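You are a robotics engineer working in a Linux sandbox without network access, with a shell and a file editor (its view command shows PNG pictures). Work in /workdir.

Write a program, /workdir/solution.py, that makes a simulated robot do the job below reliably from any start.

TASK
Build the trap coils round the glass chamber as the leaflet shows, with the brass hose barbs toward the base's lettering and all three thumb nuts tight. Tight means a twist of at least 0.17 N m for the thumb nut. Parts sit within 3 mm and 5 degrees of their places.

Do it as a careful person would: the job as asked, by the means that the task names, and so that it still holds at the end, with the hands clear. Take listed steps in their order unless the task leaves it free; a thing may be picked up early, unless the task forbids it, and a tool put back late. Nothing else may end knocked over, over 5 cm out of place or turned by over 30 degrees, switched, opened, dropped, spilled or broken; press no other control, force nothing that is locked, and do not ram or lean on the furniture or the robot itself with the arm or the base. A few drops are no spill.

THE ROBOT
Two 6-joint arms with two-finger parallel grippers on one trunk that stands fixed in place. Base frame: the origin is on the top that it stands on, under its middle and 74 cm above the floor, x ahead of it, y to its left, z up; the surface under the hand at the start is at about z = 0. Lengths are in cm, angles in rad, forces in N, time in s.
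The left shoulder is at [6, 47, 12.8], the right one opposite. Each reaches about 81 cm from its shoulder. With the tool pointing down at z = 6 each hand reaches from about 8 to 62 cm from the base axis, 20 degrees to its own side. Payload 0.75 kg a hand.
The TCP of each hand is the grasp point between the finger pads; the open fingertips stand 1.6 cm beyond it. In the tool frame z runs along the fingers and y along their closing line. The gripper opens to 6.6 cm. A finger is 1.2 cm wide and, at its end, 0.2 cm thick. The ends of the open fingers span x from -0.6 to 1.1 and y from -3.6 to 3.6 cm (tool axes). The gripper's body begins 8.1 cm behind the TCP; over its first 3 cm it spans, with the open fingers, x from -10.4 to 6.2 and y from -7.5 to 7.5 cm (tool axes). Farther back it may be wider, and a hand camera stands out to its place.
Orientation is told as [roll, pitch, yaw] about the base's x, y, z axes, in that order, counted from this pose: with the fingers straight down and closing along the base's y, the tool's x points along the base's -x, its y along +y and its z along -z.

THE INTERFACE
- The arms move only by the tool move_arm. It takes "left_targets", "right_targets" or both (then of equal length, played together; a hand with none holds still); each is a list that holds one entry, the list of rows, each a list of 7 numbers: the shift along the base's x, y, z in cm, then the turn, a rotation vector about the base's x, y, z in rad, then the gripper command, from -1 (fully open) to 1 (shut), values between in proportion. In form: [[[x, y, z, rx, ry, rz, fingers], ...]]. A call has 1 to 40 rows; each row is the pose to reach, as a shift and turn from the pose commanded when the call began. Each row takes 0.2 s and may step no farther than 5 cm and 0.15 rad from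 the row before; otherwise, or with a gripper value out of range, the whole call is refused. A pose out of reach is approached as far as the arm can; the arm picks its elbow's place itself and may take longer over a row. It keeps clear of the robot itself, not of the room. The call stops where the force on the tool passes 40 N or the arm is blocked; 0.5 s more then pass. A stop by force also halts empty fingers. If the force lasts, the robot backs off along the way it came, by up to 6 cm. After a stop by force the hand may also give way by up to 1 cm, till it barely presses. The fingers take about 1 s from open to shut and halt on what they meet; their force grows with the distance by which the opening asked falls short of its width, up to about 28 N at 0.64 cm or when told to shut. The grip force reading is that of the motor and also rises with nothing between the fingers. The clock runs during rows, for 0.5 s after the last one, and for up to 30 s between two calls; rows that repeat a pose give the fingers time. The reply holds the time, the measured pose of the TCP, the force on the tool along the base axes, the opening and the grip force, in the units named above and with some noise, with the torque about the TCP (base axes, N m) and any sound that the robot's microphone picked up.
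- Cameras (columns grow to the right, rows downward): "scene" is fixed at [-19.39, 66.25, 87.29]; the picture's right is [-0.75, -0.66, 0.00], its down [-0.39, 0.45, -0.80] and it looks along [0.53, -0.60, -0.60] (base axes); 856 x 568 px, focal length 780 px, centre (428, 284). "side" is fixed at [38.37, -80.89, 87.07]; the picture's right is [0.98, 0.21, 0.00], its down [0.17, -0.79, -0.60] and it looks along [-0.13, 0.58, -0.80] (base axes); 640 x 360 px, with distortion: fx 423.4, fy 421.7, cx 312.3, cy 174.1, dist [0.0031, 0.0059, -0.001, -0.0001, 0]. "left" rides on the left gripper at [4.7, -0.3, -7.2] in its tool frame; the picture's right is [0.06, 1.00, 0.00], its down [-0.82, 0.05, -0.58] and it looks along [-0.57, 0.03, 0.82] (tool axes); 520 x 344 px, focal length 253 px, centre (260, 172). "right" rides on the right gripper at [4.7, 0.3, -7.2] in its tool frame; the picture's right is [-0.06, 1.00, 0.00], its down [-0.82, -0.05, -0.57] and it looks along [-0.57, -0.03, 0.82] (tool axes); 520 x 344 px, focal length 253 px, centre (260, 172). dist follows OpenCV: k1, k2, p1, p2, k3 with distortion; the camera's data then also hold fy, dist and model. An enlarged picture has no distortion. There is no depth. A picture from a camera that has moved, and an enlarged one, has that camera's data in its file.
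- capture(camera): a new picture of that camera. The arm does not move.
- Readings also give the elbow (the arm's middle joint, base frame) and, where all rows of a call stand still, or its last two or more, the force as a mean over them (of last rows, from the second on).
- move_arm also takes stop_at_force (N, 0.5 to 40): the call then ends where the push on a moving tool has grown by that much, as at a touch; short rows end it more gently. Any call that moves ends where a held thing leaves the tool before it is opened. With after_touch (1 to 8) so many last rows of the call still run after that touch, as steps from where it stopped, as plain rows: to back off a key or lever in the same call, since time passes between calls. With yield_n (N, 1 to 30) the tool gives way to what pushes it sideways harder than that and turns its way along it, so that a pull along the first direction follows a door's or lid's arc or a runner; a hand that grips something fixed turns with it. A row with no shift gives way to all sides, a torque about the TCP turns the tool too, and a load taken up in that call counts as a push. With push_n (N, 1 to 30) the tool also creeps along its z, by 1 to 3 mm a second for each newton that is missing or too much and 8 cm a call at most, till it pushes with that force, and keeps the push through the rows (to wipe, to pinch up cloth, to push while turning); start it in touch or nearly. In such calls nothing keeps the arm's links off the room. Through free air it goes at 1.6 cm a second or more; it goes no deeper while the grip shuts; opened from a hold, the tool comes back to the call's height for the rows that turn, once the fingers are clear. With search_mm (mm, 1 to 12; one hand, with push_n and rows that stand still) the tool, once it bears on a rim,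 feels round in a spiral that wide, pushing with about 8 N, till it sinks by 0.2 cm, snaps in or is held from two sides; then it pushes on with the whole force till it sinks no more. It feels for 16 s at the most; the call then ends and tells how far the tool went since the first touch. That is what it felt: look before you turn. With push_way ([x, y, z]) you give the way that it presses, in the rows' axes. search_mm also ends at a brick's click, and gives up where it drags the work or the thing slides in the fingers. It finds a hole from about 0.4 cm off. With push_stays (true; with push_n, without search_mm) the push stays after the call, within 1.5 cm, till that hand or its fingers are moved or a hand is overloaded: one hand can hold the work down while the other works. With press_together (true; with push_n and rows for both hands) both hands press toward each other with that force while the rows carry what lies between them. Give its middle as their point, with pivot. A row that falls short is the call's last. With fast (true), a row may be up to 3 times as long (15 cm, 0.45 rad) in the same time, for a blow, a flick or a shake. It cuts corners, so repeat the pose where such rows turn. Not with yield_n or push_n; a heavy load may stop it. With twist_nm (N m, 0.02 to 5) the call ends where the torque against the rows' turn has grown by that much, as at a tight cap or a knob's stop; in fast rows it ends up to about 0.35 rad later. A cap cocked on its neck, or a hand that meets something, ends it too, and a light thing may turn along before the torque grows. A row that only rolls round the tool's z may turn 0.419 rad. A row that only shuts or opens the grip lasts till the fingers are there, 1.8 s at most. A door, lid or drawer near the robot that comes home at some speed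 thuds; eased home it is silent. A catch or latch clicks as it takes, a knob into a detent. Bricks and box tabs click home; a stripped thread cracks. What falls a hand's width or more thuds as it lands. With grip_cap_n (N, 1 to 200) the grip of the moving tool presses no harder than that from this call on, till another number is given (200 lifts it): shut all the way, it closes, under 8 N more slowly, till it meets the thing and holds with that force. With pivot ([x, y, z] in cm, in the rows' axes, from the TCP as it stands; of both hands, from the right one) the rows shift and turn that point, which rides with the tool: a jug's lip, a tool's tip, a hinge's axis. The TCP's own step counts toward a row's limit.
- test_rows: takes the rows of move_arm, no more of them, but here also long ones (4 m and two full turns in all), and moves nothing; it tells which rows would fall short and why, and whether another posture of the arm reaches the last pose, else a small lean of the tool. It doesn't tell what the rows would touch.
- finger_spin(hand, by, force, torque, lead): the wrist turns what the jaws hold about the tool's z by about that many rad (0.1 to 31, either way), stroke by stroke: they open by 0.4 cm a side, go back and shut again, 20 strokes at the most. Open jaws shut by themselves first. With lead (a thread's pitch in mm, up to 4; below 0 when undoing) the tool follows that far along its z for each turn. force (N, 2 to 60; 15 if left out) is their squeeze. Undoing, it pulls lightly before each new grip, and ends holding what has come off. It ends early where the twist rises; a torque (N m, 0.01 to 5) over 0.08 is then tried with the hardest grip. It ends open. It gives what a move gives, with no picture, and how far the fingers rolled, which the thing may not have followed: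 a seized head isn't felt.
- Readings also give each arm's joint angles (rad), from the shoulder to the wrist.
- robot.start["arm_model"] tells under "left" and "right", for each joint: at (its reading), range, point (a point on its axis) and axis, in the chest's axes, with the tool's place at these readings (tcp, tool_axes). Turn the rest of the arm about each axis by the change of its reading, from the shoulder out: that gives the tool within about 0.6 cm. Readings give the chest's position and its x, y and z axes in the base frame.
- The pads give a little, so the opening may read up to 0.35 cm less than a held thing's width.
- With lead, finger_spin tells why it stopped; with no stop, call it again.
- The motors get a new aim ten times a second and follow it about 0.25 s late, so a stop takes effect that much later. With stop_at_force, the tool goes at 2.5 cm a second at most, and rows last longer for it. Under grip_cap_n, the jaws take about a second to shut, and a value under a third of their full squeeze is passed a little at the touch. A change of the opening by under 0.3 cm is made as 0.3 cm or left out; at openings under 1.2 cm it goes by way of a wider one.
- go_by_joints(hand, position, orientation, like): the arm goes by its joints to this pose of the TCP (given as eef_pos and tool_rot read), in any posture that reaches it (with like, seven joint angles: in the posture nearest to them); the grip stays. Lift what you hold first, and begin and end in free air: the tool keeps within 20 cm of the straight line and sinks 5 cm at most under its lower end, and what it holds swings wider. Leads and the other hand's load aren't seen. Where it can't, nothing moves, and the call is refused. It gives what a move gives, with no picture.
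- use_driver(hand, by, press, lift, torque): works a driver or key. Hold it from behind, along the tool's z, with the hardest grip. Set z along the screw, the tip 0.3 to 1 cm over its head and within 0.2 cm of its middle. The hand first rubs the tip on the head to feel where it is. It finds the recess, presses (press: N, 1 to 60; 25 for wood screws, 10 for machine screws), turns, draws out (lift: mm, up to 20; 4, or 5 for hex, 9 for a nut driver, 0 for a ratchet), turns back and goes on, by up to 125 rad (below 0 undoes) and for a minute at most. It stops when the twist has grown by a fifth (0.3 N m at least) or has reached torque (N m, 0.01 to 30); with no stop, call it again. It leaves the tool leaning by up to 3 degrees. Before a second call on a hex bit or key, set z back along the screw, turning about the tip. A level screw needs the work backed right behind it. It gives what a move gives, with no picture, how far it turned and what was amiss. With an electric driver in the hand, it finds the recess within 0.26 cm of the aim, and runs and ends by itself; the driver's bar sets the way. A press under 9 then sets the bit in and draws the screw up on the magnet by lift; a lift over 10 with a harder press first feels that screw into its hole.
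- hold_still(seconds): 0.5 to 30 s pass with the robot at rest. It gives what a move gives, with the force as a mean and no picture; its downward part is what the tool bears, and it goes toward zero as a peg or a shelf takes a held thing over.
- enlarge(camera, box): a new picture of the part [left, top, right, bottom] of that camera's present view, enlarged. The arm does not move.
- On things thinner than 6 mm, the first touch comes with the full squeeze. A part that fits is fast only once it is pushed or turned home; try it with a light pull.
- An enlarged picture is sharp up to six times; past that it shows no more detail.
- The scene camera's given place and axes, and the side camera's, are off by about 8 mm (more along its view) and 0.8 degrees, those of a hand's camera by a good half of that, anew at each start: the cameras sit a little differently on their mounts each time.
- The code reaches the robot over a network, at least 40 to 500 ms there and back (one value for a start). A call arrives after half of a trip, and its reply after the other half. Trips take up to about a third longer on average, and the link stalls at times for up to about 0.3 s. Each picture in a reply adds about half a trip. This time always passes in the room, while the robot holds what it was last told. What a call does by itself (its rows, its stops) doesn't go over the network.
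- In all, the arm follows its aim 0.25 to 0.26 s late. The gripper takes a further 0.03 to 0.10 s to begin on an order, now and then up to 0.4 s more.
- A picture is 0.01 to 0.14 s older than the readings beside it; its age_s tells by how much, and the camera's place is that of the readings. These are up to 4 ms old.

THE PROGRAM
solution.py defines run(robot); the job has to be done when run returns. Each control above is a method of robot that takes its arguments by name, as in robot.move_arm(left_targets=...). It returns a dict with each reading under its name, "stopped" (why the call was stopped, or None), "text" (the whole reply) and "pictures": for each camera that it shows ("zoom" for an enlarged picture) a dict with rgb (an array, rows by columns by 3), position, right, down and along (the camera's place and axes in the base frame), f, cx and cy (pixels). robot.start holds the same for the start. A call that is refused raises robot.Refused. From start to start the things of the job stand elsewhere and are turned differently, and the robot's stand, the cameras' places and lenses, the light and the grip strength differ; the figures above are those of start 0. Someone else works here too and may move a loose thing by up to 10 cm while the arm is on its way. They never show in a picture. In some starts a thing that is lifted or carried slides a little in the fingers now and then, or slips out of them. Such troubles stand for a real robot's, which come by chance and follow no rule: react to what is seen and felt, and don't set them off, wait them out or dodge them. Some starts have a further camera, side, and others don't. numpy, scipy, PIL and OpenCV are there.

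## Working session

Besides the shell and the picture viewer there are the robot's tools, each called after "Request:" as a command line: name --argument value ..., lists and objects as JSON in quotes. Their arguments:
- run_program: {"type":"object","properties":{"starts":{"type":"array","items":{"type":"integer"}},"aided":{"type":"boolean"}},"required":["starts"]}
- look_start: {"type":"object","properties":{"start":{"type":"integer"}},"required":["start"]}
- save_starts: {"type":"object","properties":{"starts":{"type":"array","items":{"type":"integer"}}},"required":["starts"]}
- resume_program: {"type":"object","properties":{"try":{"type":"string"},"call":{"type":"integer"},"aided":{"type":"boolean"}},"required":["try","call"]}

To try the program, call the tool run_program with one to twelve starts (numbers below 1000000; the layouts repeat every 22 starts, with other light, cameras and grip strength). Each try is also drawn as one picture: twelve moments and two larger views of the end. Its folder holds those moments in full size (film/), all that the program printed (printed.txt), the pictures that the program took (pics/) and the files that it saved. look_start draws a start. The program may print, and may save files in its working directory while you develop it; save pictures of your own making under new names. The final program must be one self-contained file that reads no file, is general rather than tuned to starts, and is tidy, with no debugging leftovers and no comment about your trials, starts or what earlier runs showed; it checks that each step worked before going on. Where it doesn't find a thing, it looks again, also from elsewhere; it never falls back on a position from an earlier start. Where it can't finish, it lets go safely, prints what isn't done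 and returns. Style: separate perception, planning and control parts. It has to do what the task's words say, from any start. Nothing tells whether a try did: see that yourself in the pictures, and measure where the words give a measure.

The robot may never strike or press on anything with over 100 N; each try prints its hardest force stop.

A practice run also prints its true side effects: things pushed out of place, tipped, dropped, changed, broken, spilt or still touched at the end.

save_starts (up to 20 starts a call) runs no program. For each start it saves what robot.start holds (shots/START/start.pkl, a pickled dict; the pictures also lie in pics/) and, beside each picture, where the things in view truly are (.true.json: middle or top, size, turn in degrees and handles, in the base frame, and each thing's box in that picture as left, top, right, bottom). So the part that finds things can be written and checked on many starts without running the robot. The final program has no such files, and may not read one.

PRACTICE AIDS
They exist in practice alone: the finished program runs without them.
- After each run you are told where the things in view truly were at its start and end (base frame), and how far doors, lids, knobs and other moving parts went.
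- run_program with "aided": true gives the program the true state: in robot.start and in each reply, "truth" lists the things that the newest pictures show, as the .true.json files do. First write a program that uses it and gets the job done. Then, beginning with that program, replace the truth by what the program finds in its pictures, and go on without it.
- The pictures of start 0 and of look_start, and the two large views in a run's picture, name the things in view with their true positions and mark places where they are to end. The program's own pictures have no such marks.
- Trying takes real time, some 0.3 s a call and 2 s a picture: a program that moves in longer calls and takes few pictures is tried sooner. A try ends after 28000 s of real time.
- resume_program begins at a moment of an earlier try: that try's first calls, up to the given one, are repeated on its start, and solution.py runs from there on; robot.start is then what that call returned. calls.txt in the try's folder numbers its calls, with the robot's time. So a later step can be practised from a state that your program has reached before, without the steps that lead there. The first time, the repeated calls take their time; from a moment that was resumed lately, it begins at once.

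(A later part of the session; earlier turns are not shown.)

View /tmp/a.png

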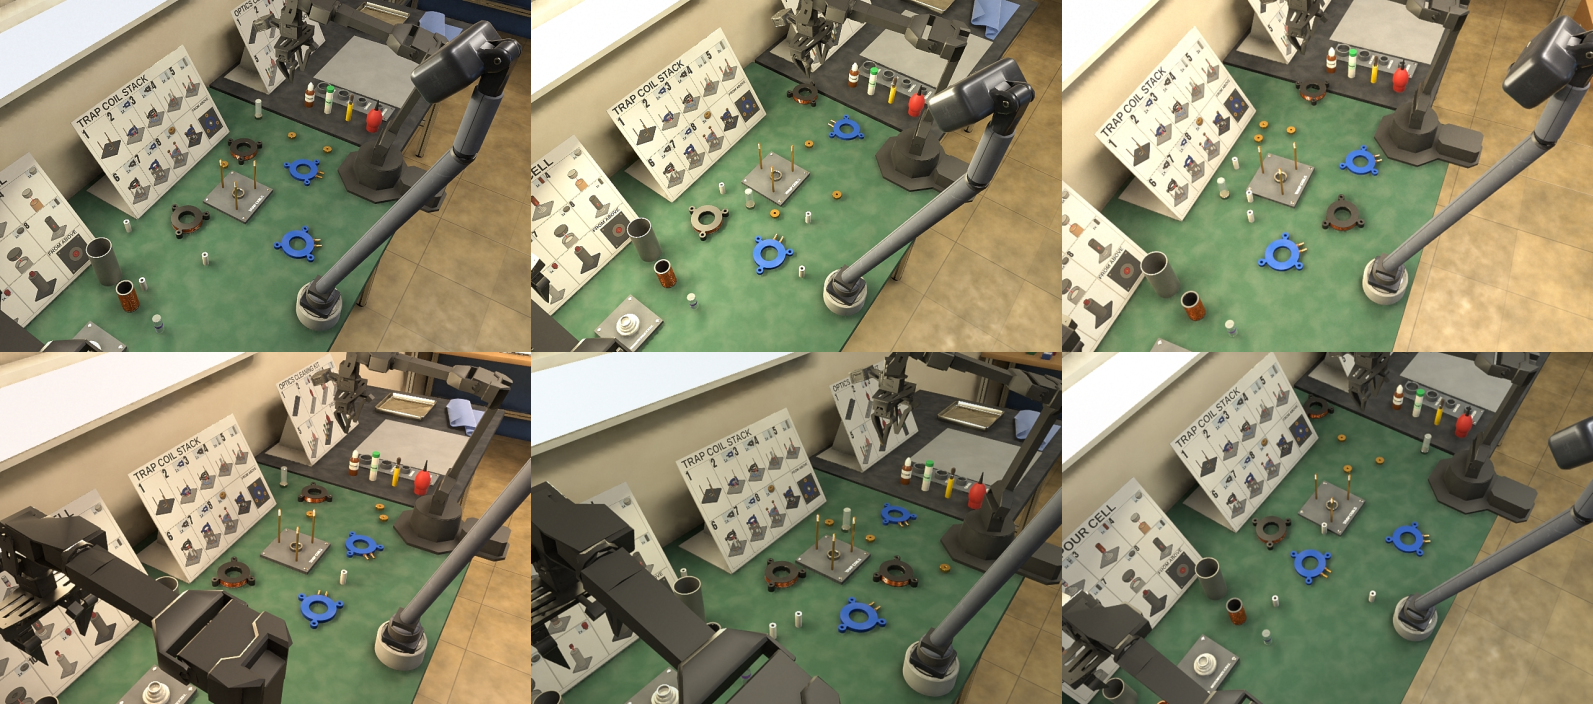

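```bash
cd /workdir; ls; wc -l src/* dev/*.py; cat src/a_geometry.py src/a2_arm.py
```

```text
dev
mont.py
pics
runs
shots
solution.py
src
start0
   68 src/a2_arm.py
  116 src/a_geometry.py
   91 src/b2_shapes.py
  249 src/b_edges.py
   60 src/c_calib.py
  233 src/e_hand.py
   38 dev/basic.py
   35 dev/geo.py
   29 dev/kin.py
    4 dev/lib.py
   19 dev/plotlog.py
  121 dev/x.py
 1063 total
"""Builds the trap coil stack: cooling plate, coil, glass chamber, three spacers, coil,
cooling plate and three thumb nuts.

The file has five parts: geometry, perception, planning, control and the task itself.
Lengths are in cm and angles in rad. Poses are 4 x 4 matrices.
"""
import copy
import itertools

import cv2
import numpy as np
from scipy.optimize import least_squares
from scipy.spatial import ConvexHull
from scipy.spatial.transform import Rotation

# ======================================================================================
# GEOMETRY
# ======================================================================================
DEG = np.pi / 180
UP = np.array([0.0, 0.0, 1.0])
DOWNWARD = np.diag([-1.0, 1.0, -1.0])       # the tool's axes at roll = pitch = yaw = 0


def unit(v):
    v = np.asarray(v, float)
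    return v / np.maximum(np.linalg.norm(v, axis=-1, keepdims=True), 1e-12)


def wrap(angle, period=2 * np.pi):
    return (angle + period / 2) % period - period / 2


def rot_x(a):
    c, s = np.cos(a), np.sin(a)
    return np.array([[1, 0, 0], [0, c, -s], [0, s, c]], float)


def rot_y(a):
    c, s = np.cos(a), np.sin(a)
    return np.array([[c, 0, s], [0, 1, 0], [-s, 0, c]], float)


def rot_z(a):
    c, s = np.cos(a), np.sin(a)
    return np.array([[c, -s, 0], [s, c, 0], [0, 0, 1]], float)


def exp_rot(w):
    return cv2.Rodrigues(np.asarray(w, float).reshape(3, 1))[0]


def log_rot(R):
    return Rotation.from_matrix(R).as_rotvec()


def rot_between(a, b):
    """The smallest rotation that takes direction a to direction b."""
    a, b = unit(a), unit(b)
    axis = np.cross(a, b)
    return exp_rot(unit(axis) * np.arctan2(np.linalg.norm(axis), a @ b))


def pose(R=None, p=(0, 0, 0)):
    T = np.eye(4)
    if R is not None:
        T[:3, :3] = R
    T[:3, 3] = p
    return T


def upright(x, y, z=0.0, yaw=0.0):
    return pose(rot_z(yaw), (x, y, z))


def inverse(T):
    return pose(T[:3, :3].T, -T[:3, :3].T @ T[:3, 3])


def apply(T, points):
    return np.asarray(points, float) @ T[:3, :3].T + T[:3, 3]


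def shifted(T, shift):
    return pose(T[:3, :3], T[:3, 3] + shift)


def nudged(T, step):
    """T moved by step = (turn, shift), both in its own axes."""
    return T @ pose(exp_rot(step[:3]), step[3:])


def difference(T, other):
    """The step with which nudged() takes T to other."""
    D = inverse(T) @ other
    return np.r_[log_rot(D[:3, :3]), D[:3, 3]]


def between(T, other, count):
    """So many poses along the straight way from T to other, the last of them other itself."""
    turn = log_rot(other[:3, :3] @ T[:3, :3].T)
    return [pose(exp_rot(turn * share) @ T[:3, :3], T[:3, 3] + share * (other[:3, 3] - T[:3, 3]))
            for share in np.arange(1, count + 1) / count]


def yaw_of(T):
    return np.arctan2(T[1, 0] - T[0, 1], T[0, 0] + T[1, 1])


def tilt_of(T):
    return np.arccos(np.clip(T[2, 2], -1, 1))


def heading(angle):
    return np.array([np.cos(angle), np.sin(angle), 0.0])


class Arm:
    """Kinematics of one arm: waist, shoulder, elbow, forearm roll, wrist pitch and wrist roll.

    The shoulder's angle counts from the vertical and the elbow's from the straight arm.
    """

    def __init__(self, start, side):
        model = start["arm_model"][side]
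        chest = np.array(start["chest position"], float)
        points, tcp = np.array(model["point"], float) + chest, np.array(model["tcp"], float) + chest
        self.side, self.shoulder, self.stand = side, points[1], np.eye(4)
        self.upper = np.linalg.norm(points[3] - points[1])
        self.fore = np.linalg.norm(points[5] - points[3])
        self.hand = np.linalg.norm(tcp - points[5])
        motors = [0, 1, 3, 4, 5, 6]
        at_start = self.joints(self.read_pose(start), strict=False)
        zero = (at_start - np.array(model["at"])[motors]) * [0, 1, 1, 0, 1, 0]
        self.low, self.high = (np.array(model["range"], float)[motors] + zero[:, None]).T

    def standing(self, stand):
        """The same arm, told in a frame in which the robot's base frame has the pose stand."""
        arm = copy.copy(self)
        arm.stand = stand
        return arm

    def read_pose(self, reply):
        turn = Rotation.from_euler("xyz", reply[self.side + "_tool_rot"]).as_matrix()
        return pose(turn @ DOWNWARD, reply[self.side + "_eef_pos"])

    def chain(self, q):
        """The elbow, the wrist and the tool's pose."""
        waist = rot_z(q[0])
        elbow = self.shoulder + waist @ rot_y(q[1])[:, 2] * self.upper
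        R = waist @ rot_y(q[1] + q[2])
        wrist = elbow + R[:, 2] * self.fore
        R = R @ rot_z(q[3]) @ rot_y(q[4]) @ rot_z(q[5])
        return apply(self.stand, elbow), apply(self.stand, wrist), self.stand @ pose(R, wrist + R[:, 2] * self.hand)

    def tool(self, q):
        return self.chain(q)[2]

    def joints(self, T, strict=True, margin=0.08):
        """Joint angles for a tool pose; if strict, None where it is not well within reach."""
        T = inverse(self.stand) @ T
        wrist = T[:3, 3] - self.hand * T[:3, 2] - self.shoulder
        cos = (wrist @ wrist - self.upper ** 2 - self.fore ** 2) / (2 * self.upper * self.fore)
        elbow = np.arccos(np.clip(cos, -1, 1))
        waist = np.arctan2(wrist[1], wrist[0])
        shoulder = (np.arctan2(np.hypot(*wrist[:2]), wrist[2])
                    - np.arctan2(self.fore * np.sin(elbow), self.upper + self.fore * np.cos(elbow)))
        M = (rot_z(waist) @ rot_y(shoulder + elbow)).T @ T[:3, :3]
        q = np.array([waist, shoulder, elbow, np.arctan2(M[1, 2], M[0, 2]),
                      np.arccos(np.clip(M[2, 2], -1, 1)), np.arctan2(M[2, 1], -M[2, 0])])
        if strict and (min(elbow, q[4]) < 0.22 + margin or abs(q[3]) > 1.3
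                       or np.any(q < self.low + margin) or np.any(q > self.high - margin)):
            return None
        return q

    def slopes(self, q):
        """Turn and shift of the tool, in base axes, for a small turn of each joint."""
        T, columns = self.tool(q), []
        for step in np.eye(6) * 1e-5:
            moved = self.tool(q + step)
            D = moved[:3, :3] @ T[:3, :3].T
            columns.append(np.r_[D[2, 1], D[0, 2], D[1, 0], moved[:3, 3] - T[:3, 3]] / 1e-5)
        return np.array(columns).T
```

```bash
cd /workdir; cat src/b_edges.py src/b2_shapes.py src/c_calib.py
```

```text
# ======================================================================================
# PERCEPTION: shapes, pictures and fitting the one to the other
# ======================================================================================
class Shape:
    """A rigid thing: the edges that a camera can see on it and the solids that hide them."""

    def __init__(self):
        self.points, self.tangents, self.weights = np.zeros((0, 3)), np.zeros((0, 3)), np.zeros(0)
        self.barrels, self.tubes, self.hulls = [], [], []

    def add_edge(self, points, tangents, weight):
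        self.points = np.vstack([self.points, points])
        self.tangents = np.vstack([self.tangents, tangents])
        self.weights = np.r_[self.weights, np.full(len(points), weight)]

    def circle(self, x, y, z, radius, count, weight=1.0, span=(0, 2 * np.pi)):
        a = span[0] + (np.arange(count) + 0.5) / count * (span[1] - span[0])
        c, s, o = np.cos(a), np.sin(a), np.zeros(count)
        self.add_edge(np.c_[x + radius * c, y + radius * s, o + z], np.c_[-s, c, o], weight)

    def line(self, a, b, count, weight=1.0):
        a, b = np.asarray(a, float), np.asarray(b, float)
        share = (np.arange(count)[:, None] + 0.5) / count
        self.add_edge(a + share * (b - a), np.tile(unit(b - a), (count, 1)), weight)

    def barrel(self, a, b, radius, count, weight=1.0):
        """A round side from a to b, whose outline depends on where it is seen from."""
        self.barrels.append((np.asarray(a, float), np.asarray(b, float), radius, count, weight))

    def tube(self, x, y, low, high, inner, outer):
        self.tubes.append((x, y, low, high, inner, outer))

    def box(self, low, high, turn=0.0):
        normals = np.vstack([np.eye(3), -np.eye(3)]) @ rot_z(turn).T
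        self.hulls.append((normals, np.r_[high, -np.asarray(low, float)]))

    def hull(self, points):
        planes = np.unique(ConvexHull(points).equations.round(6), axis=0)
        self.hulls.append((planes[:, :3], -planes[:, 3]))

    def edges(self, eye):
        """Points, tangents and weights of all edges as seen from eye, hidden or not."""
        points, tangents, weights = [self.points], [self.tangents], [self.weights]
        for a, b, radius, count, weight in self.barrels:
            axis = unit(b - a)
            toward = eye - a - axis * ((eye - a) @ axis)
            cos = min(radius / max(np.linalg.norm(toward), 1e-6), 1.0)
            toward = unit(toward)
            aside = np.cross(axis, toward) * np.sqrt(1 - cos * cos)
            spine = a + (np.arange(count)[:, None] + 0.5) / count * (b - a)
            for side in (-1, 1):
                points.append(spine + radius * (cos * toward + side * aside))
                tangents.append(np.tile(axis, (count, 1)))
                weights.append(np.full(count, weight))
        return np.vstack(points), np.vstack(tangents), np.concatenate(weights)

    def hides(self, points, eye, grow=-0.03):
        """Which points lie in or behind this thing's solids, these grown by so much."""
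        ray = eye - points
        ray = np.where(np.abs(ray) < 1e-9, 1e-9, ray)
        hidden = np.zeros(len(points), bool)
        flat = ray[:, 0] ** 2 + ray[:, 1] ** 2
        for x, y, low, high, inner, outer in self.tubes:
            ta, tb = (low - grow - points[:, 2]) / ray[:, 2], (high + grow - points[:, 2]) / ray[:, 2]
            t0, t1 = np.maximum(np.minimum(ta, tb), 0), np.minimum(np.maximum(ta, tb), 1)
            dx, dy = points[:, 0] - x, points[:, 1] - y
            nearest = np.clip(-(dx * ray[:, 0] + dy * ray[:, 1]) / flat, t0, t1)
            r0, r1, least = (np.hypot(dx + t * ray[:, 0], dy + t * ray[:, 1]) for t in (t0, t1, nearest))
            hidden |= (t0 < t1) & (least < outer + grow) & (np.maximum(r0, r1) > inner - grow)
        for normals, offsets in self.hulls:
            rate = ray @ normals.T
            rate = np.where(np.abs(rate) < 1e-9, 1e-9, rate)
            t = (offsets + grow - points @ normals.T) / rate
            enter = np.max(np.where(rate < 0, t, 0), axis=1)
            leave = np.min(np.where(rate > 0, t, 1), axis=1)
            hidden |= np.maximum(enter, 0) < np.minimum(leave, 1)
        return hidden


class View:
    """A picture together with its camera's pose (x right, y down, z along the view)."""

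    def __init__(self, picture, camera=None):
        self.rgb = np.ascontiguousarray(picture["rgb"][..., :3])
        self.f = float(picture["f"])
        self.centre = np.array([picture["cx"], picture["cy"]], float) - 0.5
        self.size = np.array(self.rgb.shape[1::-1])
        self.camera = self.camera_of(picture) if camera is None else camera
        self.tone = cv2.GaussianBlur(16 * np.sqrt(self.rgb.astype(np.float32) + 8), (0, 0), 0.8)
        steps = np.linalg.norm(self.tone[::3, 2:] - self.tone[::3, :-2], axis=2) / 2
        self.grain = max(float(np.percentile(steps, 40)), 0.35)

    @staticmethod
    def camera_of(picture):
        axes = np.array([picture[k] for k in ("right", "down", "along")], float).T
        return pose(Rotation.from_matrix(axes).as_matrix(), picture["position"])

    def project(self, points):
        local = apply(inverse(self.camera), points)
        return self.centre + self.f * local[..., :2] / np.maximum(local[..., 2:], 1e-3)

    def rays(self, pixels):
        flat = (np.asarray(pixels, float) - self.centre) / self.f
        return np.concatenate([flat, np.ones_like(flat[..., :1])], -1) @ self.camera[:3, :3].T

    def on_level(self, pixels, height):
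        """Where the pixels' rays meet the level plane at this height."""
        eye, rays = self.camera[:3, 3], self.rays(pixels)
        return eye + rays * ((height - eye[2]) / np.minimum(rays[..., 2:], -1e-3))

    def contains(self, pixels, margin=2):
        return np.all((pixels >= margin) & (pixels <= self.size - 1 - margin), axis=-1)

    def sample(self, image, pixels):
        grid = np.asarray(pixels, np.float32).reshape(len(pixels), -1, 2)
        values = cv2.remap(image, grid, None, cv2.INTER_LINEAR, borderMode=cv2.BORDER_REPLICATE)
        return values.reshape(pixels.shape[:-1] + image.shape[2:])

    def edges_near(self, pixels, normals, reach):
        """Offsets and strengths (0 to 1) of the picture's edges along each normal."""
        steps = np.arange(-np.ceil(reach) - 2, np.ceil(reach) + 2.5)
        line = pixels[:, None] + steps[None, :, None] * normals[:, None]
        along = 1.3 * np.c_[-normals[:, 1], normals[:, 0]][:, None]
        before, middle, after = (self.sample(self.tone, line + k * along) for k in (-1, 0, 1))
        profile = (before + middle + after) / 3
        slope = np.linalg.norm(profile[:, 2:] - profile[:, :-2], axis=2) / 2
        askew = np.linalg.norm(after - before, axis=2)[:, 2:-2] / 2.6
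        a, b, c = slope[:, :-2], slope[:, 1:-1], slope[:, 2:]
        peak = (b > a) & (b >= c) & (b > 2.2 * self.grain) & (askew < 0.45 * b + self.grain)
        peak &= self.contains(line[:, 2:-2])
        offsets = steps[2:-2] + 0.5 * (a - c) / np.minimum(a - 2 * b + c, -1e-6)
        strength = np.where(peak, b * b / (b * b + (5 * self.grain) ** 2), 0)
        strength *= (b / np.maximum(slope.max(axis=1, keepdims=True), 1e-6)) ** 0.25
        best = np.argsort(-strength, axis=1)[:, :4]
        return np.take_along_axis(offsets, best, 1), np.take_along_axis(strength, best, 1)


class Outline:
    """The edges of a shape that one view should show when the shape is at pose T."""

    def __init__(self, shape, T, view, blockers=()):
        self.view = view
        eye = view.camera[:3, 3]
        own_eye = apply(inverse(T), eye)
        points, tangents, weights = shape.edges(own_eye)
        placed = apply(T, points)
        pixels = view.project(placed)
        keep = view.contains(pixels, 3) & ((placed - eye) @ view.camera[:3, 2] > 1.0)
        keep[keep] = ~shape.hides(points[keep], own_eye)
        for other, place, grow in blockers:
            back = inverse(place)
            keep[keep] = ~other.hides(apply(back, placed[keep]), apply(back, eye), grow)
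        self.index = np.flatnonzero(keep)
        self.points, self.weights, self.pixels = points[keep], weights[keep], pixels[keep]
        along = unit(view.project(apply(T, self.points + 0.01 * tangents[keep])) - self.pixels)
        self.normals = np.c_[-along[:, 1], along[:, 0]]
        self.scale = view.f / max(np.linalg.norm(own_eye - points.mean(axis=0)), 1.0)    # px per cm

    def search(self, reach):
        self.reach = reach
        self.offsets, self.strengths = self.view.edges_near(self.pixels, self.normals, reach)

    def linearise(self, T):
        """How far each point has moved along its normal, and the slope of that by a step of T."""
        M = inverse(self.view.camera) @ T
        local = apply(M, self.points)
        depth = np.maximum(local[:, 2:], 1e-3)
        flat = local[:, :2] / depth
        moved = np.sum((self.view.centre + self.view.f * flat - self.pixels) * self.normals, axis=1)
        by_point = np.c_[self.normals, -np.sum(flat * self.normals, axis=1)] * (self.view.f / depth)
        by_shift = by_point @ M[:3, :3]
        return moved, np.c_[np.cross(self.points, by_shift), by_shift]

    def match(self, moved, width):
        """Residual and weight of the likeliest picture edge for each point."""
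        gaps = self.offsets - moved[:, None]
        likely = self.strengths / (1 + (gaps / width) ** 2) ** 2
        rows, best = np.arange(len(gaps)), np.argmax(likely, axis=1)
        return gaps[rows, best], likely[rows, best] * self.weights


class Fit:
    """A fitted pose, its covariance, and the share of expected edges that were found."""

    def __init__(self, T, covariance, support, count):
        self.T, self.covariance, self.support, self.count = T, covariance, support, count
        self.spread = np.sqrt(np.diag(covariance))


def spread(turn, shift):
    """Covariance of a pose from the standard deviations of its turn and its shift."""
    return np.diag(np.r_[np.broadcast_to(turn, 3), np.broadcast_to(shift, 3)] ** 2)


def fit_shape(shape, views, start, prior, reach, blockers=(), mean=None):
    """Moves the shape from start, by about reach (cm) at most, till its edges lie on the views'."""
    mean = start if mean is None else mean
    T, stiffness = start, np.linalg.inv(prior)
    information, outlines = stiffness, []
    for stage in (reach, reach / 2.2, reach / 5, 0.0):
        outlines = [o for o in (Outline(shape, T, v, blockers) for v in views) if len(o.points)]
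        for outline in outlines:
            outline.search(min(max(stage * outline.scale, 3.0), 60.0))
        for narrowing in (0.7, 0.5, 0.35, 0.25, 0.25):
            information, pull = stiffness.copy(), -stiffness @ difference(mean, T)
            for outline in outlines:
                moved, slope = outline.linearise(T)
                width = narrowing * outline.reach
                gaps, weights = outline.match(moved, width)
                weighted = slope * (weights / (0.6 + 0.5 * width) ** 2)[:, None]
                information += weighted.T @ slope
                pull += weighted.T @ gaps
            T = nudged(T, np.linalg.solve(information, pull))
    found = expected = 0.0
    for outline in outlines:
        gaps = np.abs(outline.offsets - outline.linearise(T)[0][:, None])
        close = gaps < max(1.0, min(0.03 * outline.scale, 2.5))
        found += outline.weights @ np.any(close & (outline.strengths > 0.15), axis=1)
        expected += outline.weights.sum()
    return Fit(T, np.linalg.inv(information), found / max(expected, 1e-6), expected)


def slide_shape(shape, view, T, reach, blockers=(), keep=3):
    """Poses at which the shape's outline, slid over the picture by up to reach (cm), fits best."""
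    outline = Outline(shape, T, view, blockers)
    if len(outline.points) < 8:
        return []
    shrink = min(1.0, 22 / (reach * outline.scale), 40 / outline.scale) if reach < 1.5 else min(1.0, 45 / (reach * outline.scale))
    tone = cv2.resize(view.tone, None, fx=shrink, fy=shrink, interpolation=cv2.INTER_AREA)
    gx, gy = (cv2.Sobel(tone, cv2.CV_32F, *order, scale=1 / 8) for order in ((1, 0), (0, 1)))
    xx, xy, yy = ((a * b).sum(axis=2) for a, b in ((gx, gx), (gx, gy), (gy, gy)))
    norm = xx + yy + (5 * view.grain) ** 2
    field = cv2.GaussianBlur(np.dstack([(xx - yy) / norm, 2 * xy / norm, 0.3 * (xx + yy) / norm]), (0, 0), 0.7)
    span = int(np.ceil(reach * outline.scale * shrink))
    field = cv2.copyMakeBorder(field, span + 1, span + 1, span + 1, span + 1, cv2.BORDER_CONSTANT)
    score = np.zeros((2 * span + 1, 2 * span + 1), np.float32)
    corners = np.round((outline.pixels + 0.5) * shrink - 0.5).astype(int) + 1
    for (u, v), (nx, ny), weight in zip(corners, outline.normals, outline.weights):
        window = field[v:v + 2 * span + 1, u:u + 2 * span + 1]
        score += window @ np.float32([nx * nx - ny * ny, 2 * nx * ny, 1]) * weight
    score /= outline.weights.sum()
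    peaks = np.argwhere(score >= cv2.dilate(score, np.ones((5, 5), np.uint8)))
    peaks = sorted(peaks, key=lambda p: -score[p[0], p[1]])[:keep]
    middle = apply(T, outline.points.mean(axis=0))
    depth = (middle - view.camera[:3, 3]) @ view.camera[:3, 2]
    axes = view.camera[:3, :2] * (depth / view.f / shrink)
    return [(float(score[v, u]), shifted(T, axes @ np.array([u - span, v - span]))) for v, u in peaks]


# The kit's measures. Each part's frame has its origin in the middle of its underside; on the base
# and the rings x points to a rod or an ear, and the lettering and the hose barbs lie toward -x.
BASE_HALF, BASE_TOP, SOCKET_TOP = 7.0, 1.0, 1.97
ROD_RADIUS, ROD_TOP = 0.29, 11.87
RODS = np.array([5.2 * heading(k * 120 * DEG) for k in range(3)])
RING_INNER, RING_OUTER, EAR_RADIUS, BARB_ASIDE = 2.2, 4.1, 0.85, 0.9


def base_shape(rods_from=BASE_TOP):
    shape, a = Shape(), BASE_HALF - 0.02
    corners = [(a, a), (-a, a), (-a, -a), (a, -a)]
    for here, there in zip(corners, corners[1:] + corners[:1]):
        shape.line((*here, BASE_TOP), (*there, BASE_TOP), 30)
        shape.circle(*np.sign(here) * 6.1, BASE_TOP + 0.05, 0.43, 8, 0.3)
    shape.box((-a, -a, 0), (a, a, BASE_TOP))
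    for x, y, _ in RODS:
        shape.barrel((x, y, rods_from), (x, y, ROD_TOP - 0.2), ROD_RADIUS - 0.01, 20)
        shape.circle(x, y, ROD_TOP, 0.2, 8)
        shape.tube(x, y, BASE_TOP, ROD_TOP - 0.12, 0, ROD_RADIUS - 0.01)
    for radius in (1.29, 1.7):
        shape.circle(0, 0, SOCKET_TOP, radius, 24, 0.7)
    shape.tube(0, 0, BASE_TOP, SOCKET_TOP, 1.29, 1.7)
    return shape


def ring_shape(height, barbs):
    shape = Shape()
    for z, weight in ((height, 1.0), (0.0, 0.5)):
        shape.circle(0, 0, z, RING_INNER, 36, weight)
        for k, (x, y, _) in enumerate(RODS):
            ear = k * 120 * DEG
            shape.circle(0, 0, z, RING_OUTER, 20, weight, (ear + 0.11, ear + 120 * DEG - 0.11))
            shape.circle(x, y, z, EAR_RADIUS, 16, weight, (ear - 2.5, ear + 2.5))
    shape.tube(0, 0, 0, height, RING_INNER, RING_OUTER)
    for k, (x, y, _) in enumerate(RODS):
        shape.circle(x, y, height - 0.12, 0.34, 10)
        shape.barrel((x, y, 0), (x, y, height), EAR_RADIUS, 4, 0.6)
        shape.tube(x, y, 0, height, 0.46, EAR_RADIUS)
        shape.tube(x, y, 0, height - 0.12, 0.34, EAR_RADIUS)
        shape.box((4.0, -0.4, 0), (4.6, 0.4, height), k * 120 * DEG)
    for y in (-BARB_ASIDE, BARB_ASIDE) if barbs else ():
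        shape.barrel((-4.7, y, 0.5), (-5.8, y, 0.5), 0.28, 4, 0.5)
        shape.box((-5.9, y - 0.25, 0.25), (-4.0, y + 0.25, 0.75))
    return shape


def spacer_shape():
    shape = Shape()
    shape.circle(0, 0, 3.6, 0.7, 24)
    shape.circle(0, 0, 3.48, 0.34, 16)
    shape.circle(0, 0, 0, 0.7, 24)
    shape.barrel((0, 0, 0), (0, 0, 3.6), 0.7, 18)
    shape.tube(0, 0, 0, 3.6, 0.46, 0.7)
    shape.tube(0, 0, 0, 3.48, 0.34, 0.7)
    return shape


def nut_shape():
    shape = Shape()
    shape.circle(0, 0, 1.3, 1.215, 48)
    shape.circle(0, 0, 0.4, 1.215, 48, 0.7)
    shape.circle(0, 0, 1.3, 0.325, 20)
    shape.barrel((0, 0, 0.4), (0, 0, 1.3), 1.24, 5)
    shape.tube(0, 0, 0.4, 1.3, 0.325, 1.215)
    return shape


def glass_shape():
    shape = Shape()
    shape.circle(0, 0, 7.0, 0.8, 20)
    shape.circle(0, 0, 6.8, 1.0, 20)
    shape.barrel((0, 0, 1.2), (0, 0, 6.8), 1.0, 20, 0.7)
    shape.circle(0, 0, 1.2, 1.245, 24)
    shape.circle(0, 0, 0, 1.245, 24)
    shape.barrel((0, 0, 0), (0, 0, 1.2), 1.245, 6)
    shape.tube(0, 0, 0, 1.2, 0, 1.245)
    shape.tube(0, 0, 1.2, 6.8, 0, 1.0)
    return shape


def finger_shape(opening):
    """Both fingers, in the tool's frame."""
    shape = Shape()
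    wedge = [(-0.25, 0.85, 0.2, 1.6), (-1.0, 2.0, 2.45, -4.0)]          # x from, x to, thickness, z
    carriage = [(-1.0, 2.0, 4.0, -3.9), (-1.6, 2.2, 4.0, -8.0)]
    for side, sections in itertools.product((-1, 1), (wedge, carriage)):
        shape.hull([(x, side * (opening / 2 + y), z) for x0, x1, thick, z in sections
                    for x in (x0, x1) for y in (0, thick)])
    return shape


class Calibration:
    """The errors of an arm's joint readings, of its camera's mount and of its stand, worked out
    from sights of the kit's base, whose frame is the one that everything is told in."""

    PRIOR = np.r_[[0.4 * DEG] * 3, [2.5 * DEG] * 3, [0.45 * DEG] * 3, [0.45] * 3,
                  0.5 * DEG, 0.5 * DEG, 2.0 * DEG, 1.6, 1.6, 0.3]

    def __init__(self, arm, start, stand):
        self.arm, self.given_stand = arm, stand
        self.given_mount = inverse(arm.read_pose(start)) @ View.camera_of(start["pictures"][arm.side])
        self.values, self.covariance = np.zeros(18), np.diag(self.PRIOR ** 2)
        self.sights = []

    @property
    def offsets(self):
        return self.values[:6]

    @property
    def mount(self):
        return nudged(self.given_mount, self.values[6:12])

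    @property
    def stand(self):
        return nudged(np.eye(4), self.values[12:]) @ self.given_stand

    def read_joints(self, picture):
        return self.arm.joints(View.camera_of(picture) @ inverse(self.given_mount), strict=False)

    def camera(self, read):
        return self.stand @ self.arm.tool(read + self.offsets) @ self.mount

    def slopes(self, read):
        """How the base, as the camera sees it, moves with each of the values."""
        kept, seen, columns = self.values, inverse(self.camera(read)), []
        for step in np.eye(18) * 1e-5:
            self.values = kept + step
            columns.append(difference(seen, inverse(self.camera(read))) / 1e-5)
        self.values = kept
        return np.array(columns).T

    def doubt(self, read):
        """Covariance of the base's pose, as the camera should see it."""
        slopes = self.slopes(read)
        return slopes @ self.covariance @ slopes.T + spread(0.15 * DEG, 0.06)

    def add(self, read, seen, covariance):
        """Takes in one more sight: the base's pose in the camera's frame at these readings."""
        self.sights.append((read, seen, np.linalg.inv(covariance + spread(0.05 * DEG, 0.02))))
        for _ in range(3 if len(self.sights) < 8 else 1):
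            information = np.diag(self.PRIOR ** -2.0)
            pull = -information @ self.values
            for read, seen, stiffness in self.sights:
                slopes, gap = self.slopes(read), difference(inverse(self.camera(read)), seen)
                weighted = stiffness / (1 + gap @ stiffness @ gap / 30) @ slopes
                information = information + slopes.T @ weighted
                pull = pull + weighted.T @ gap
            self.covariance = np.linalg.inv(information)
            self.values = self.values + self.covariance @ pull
```

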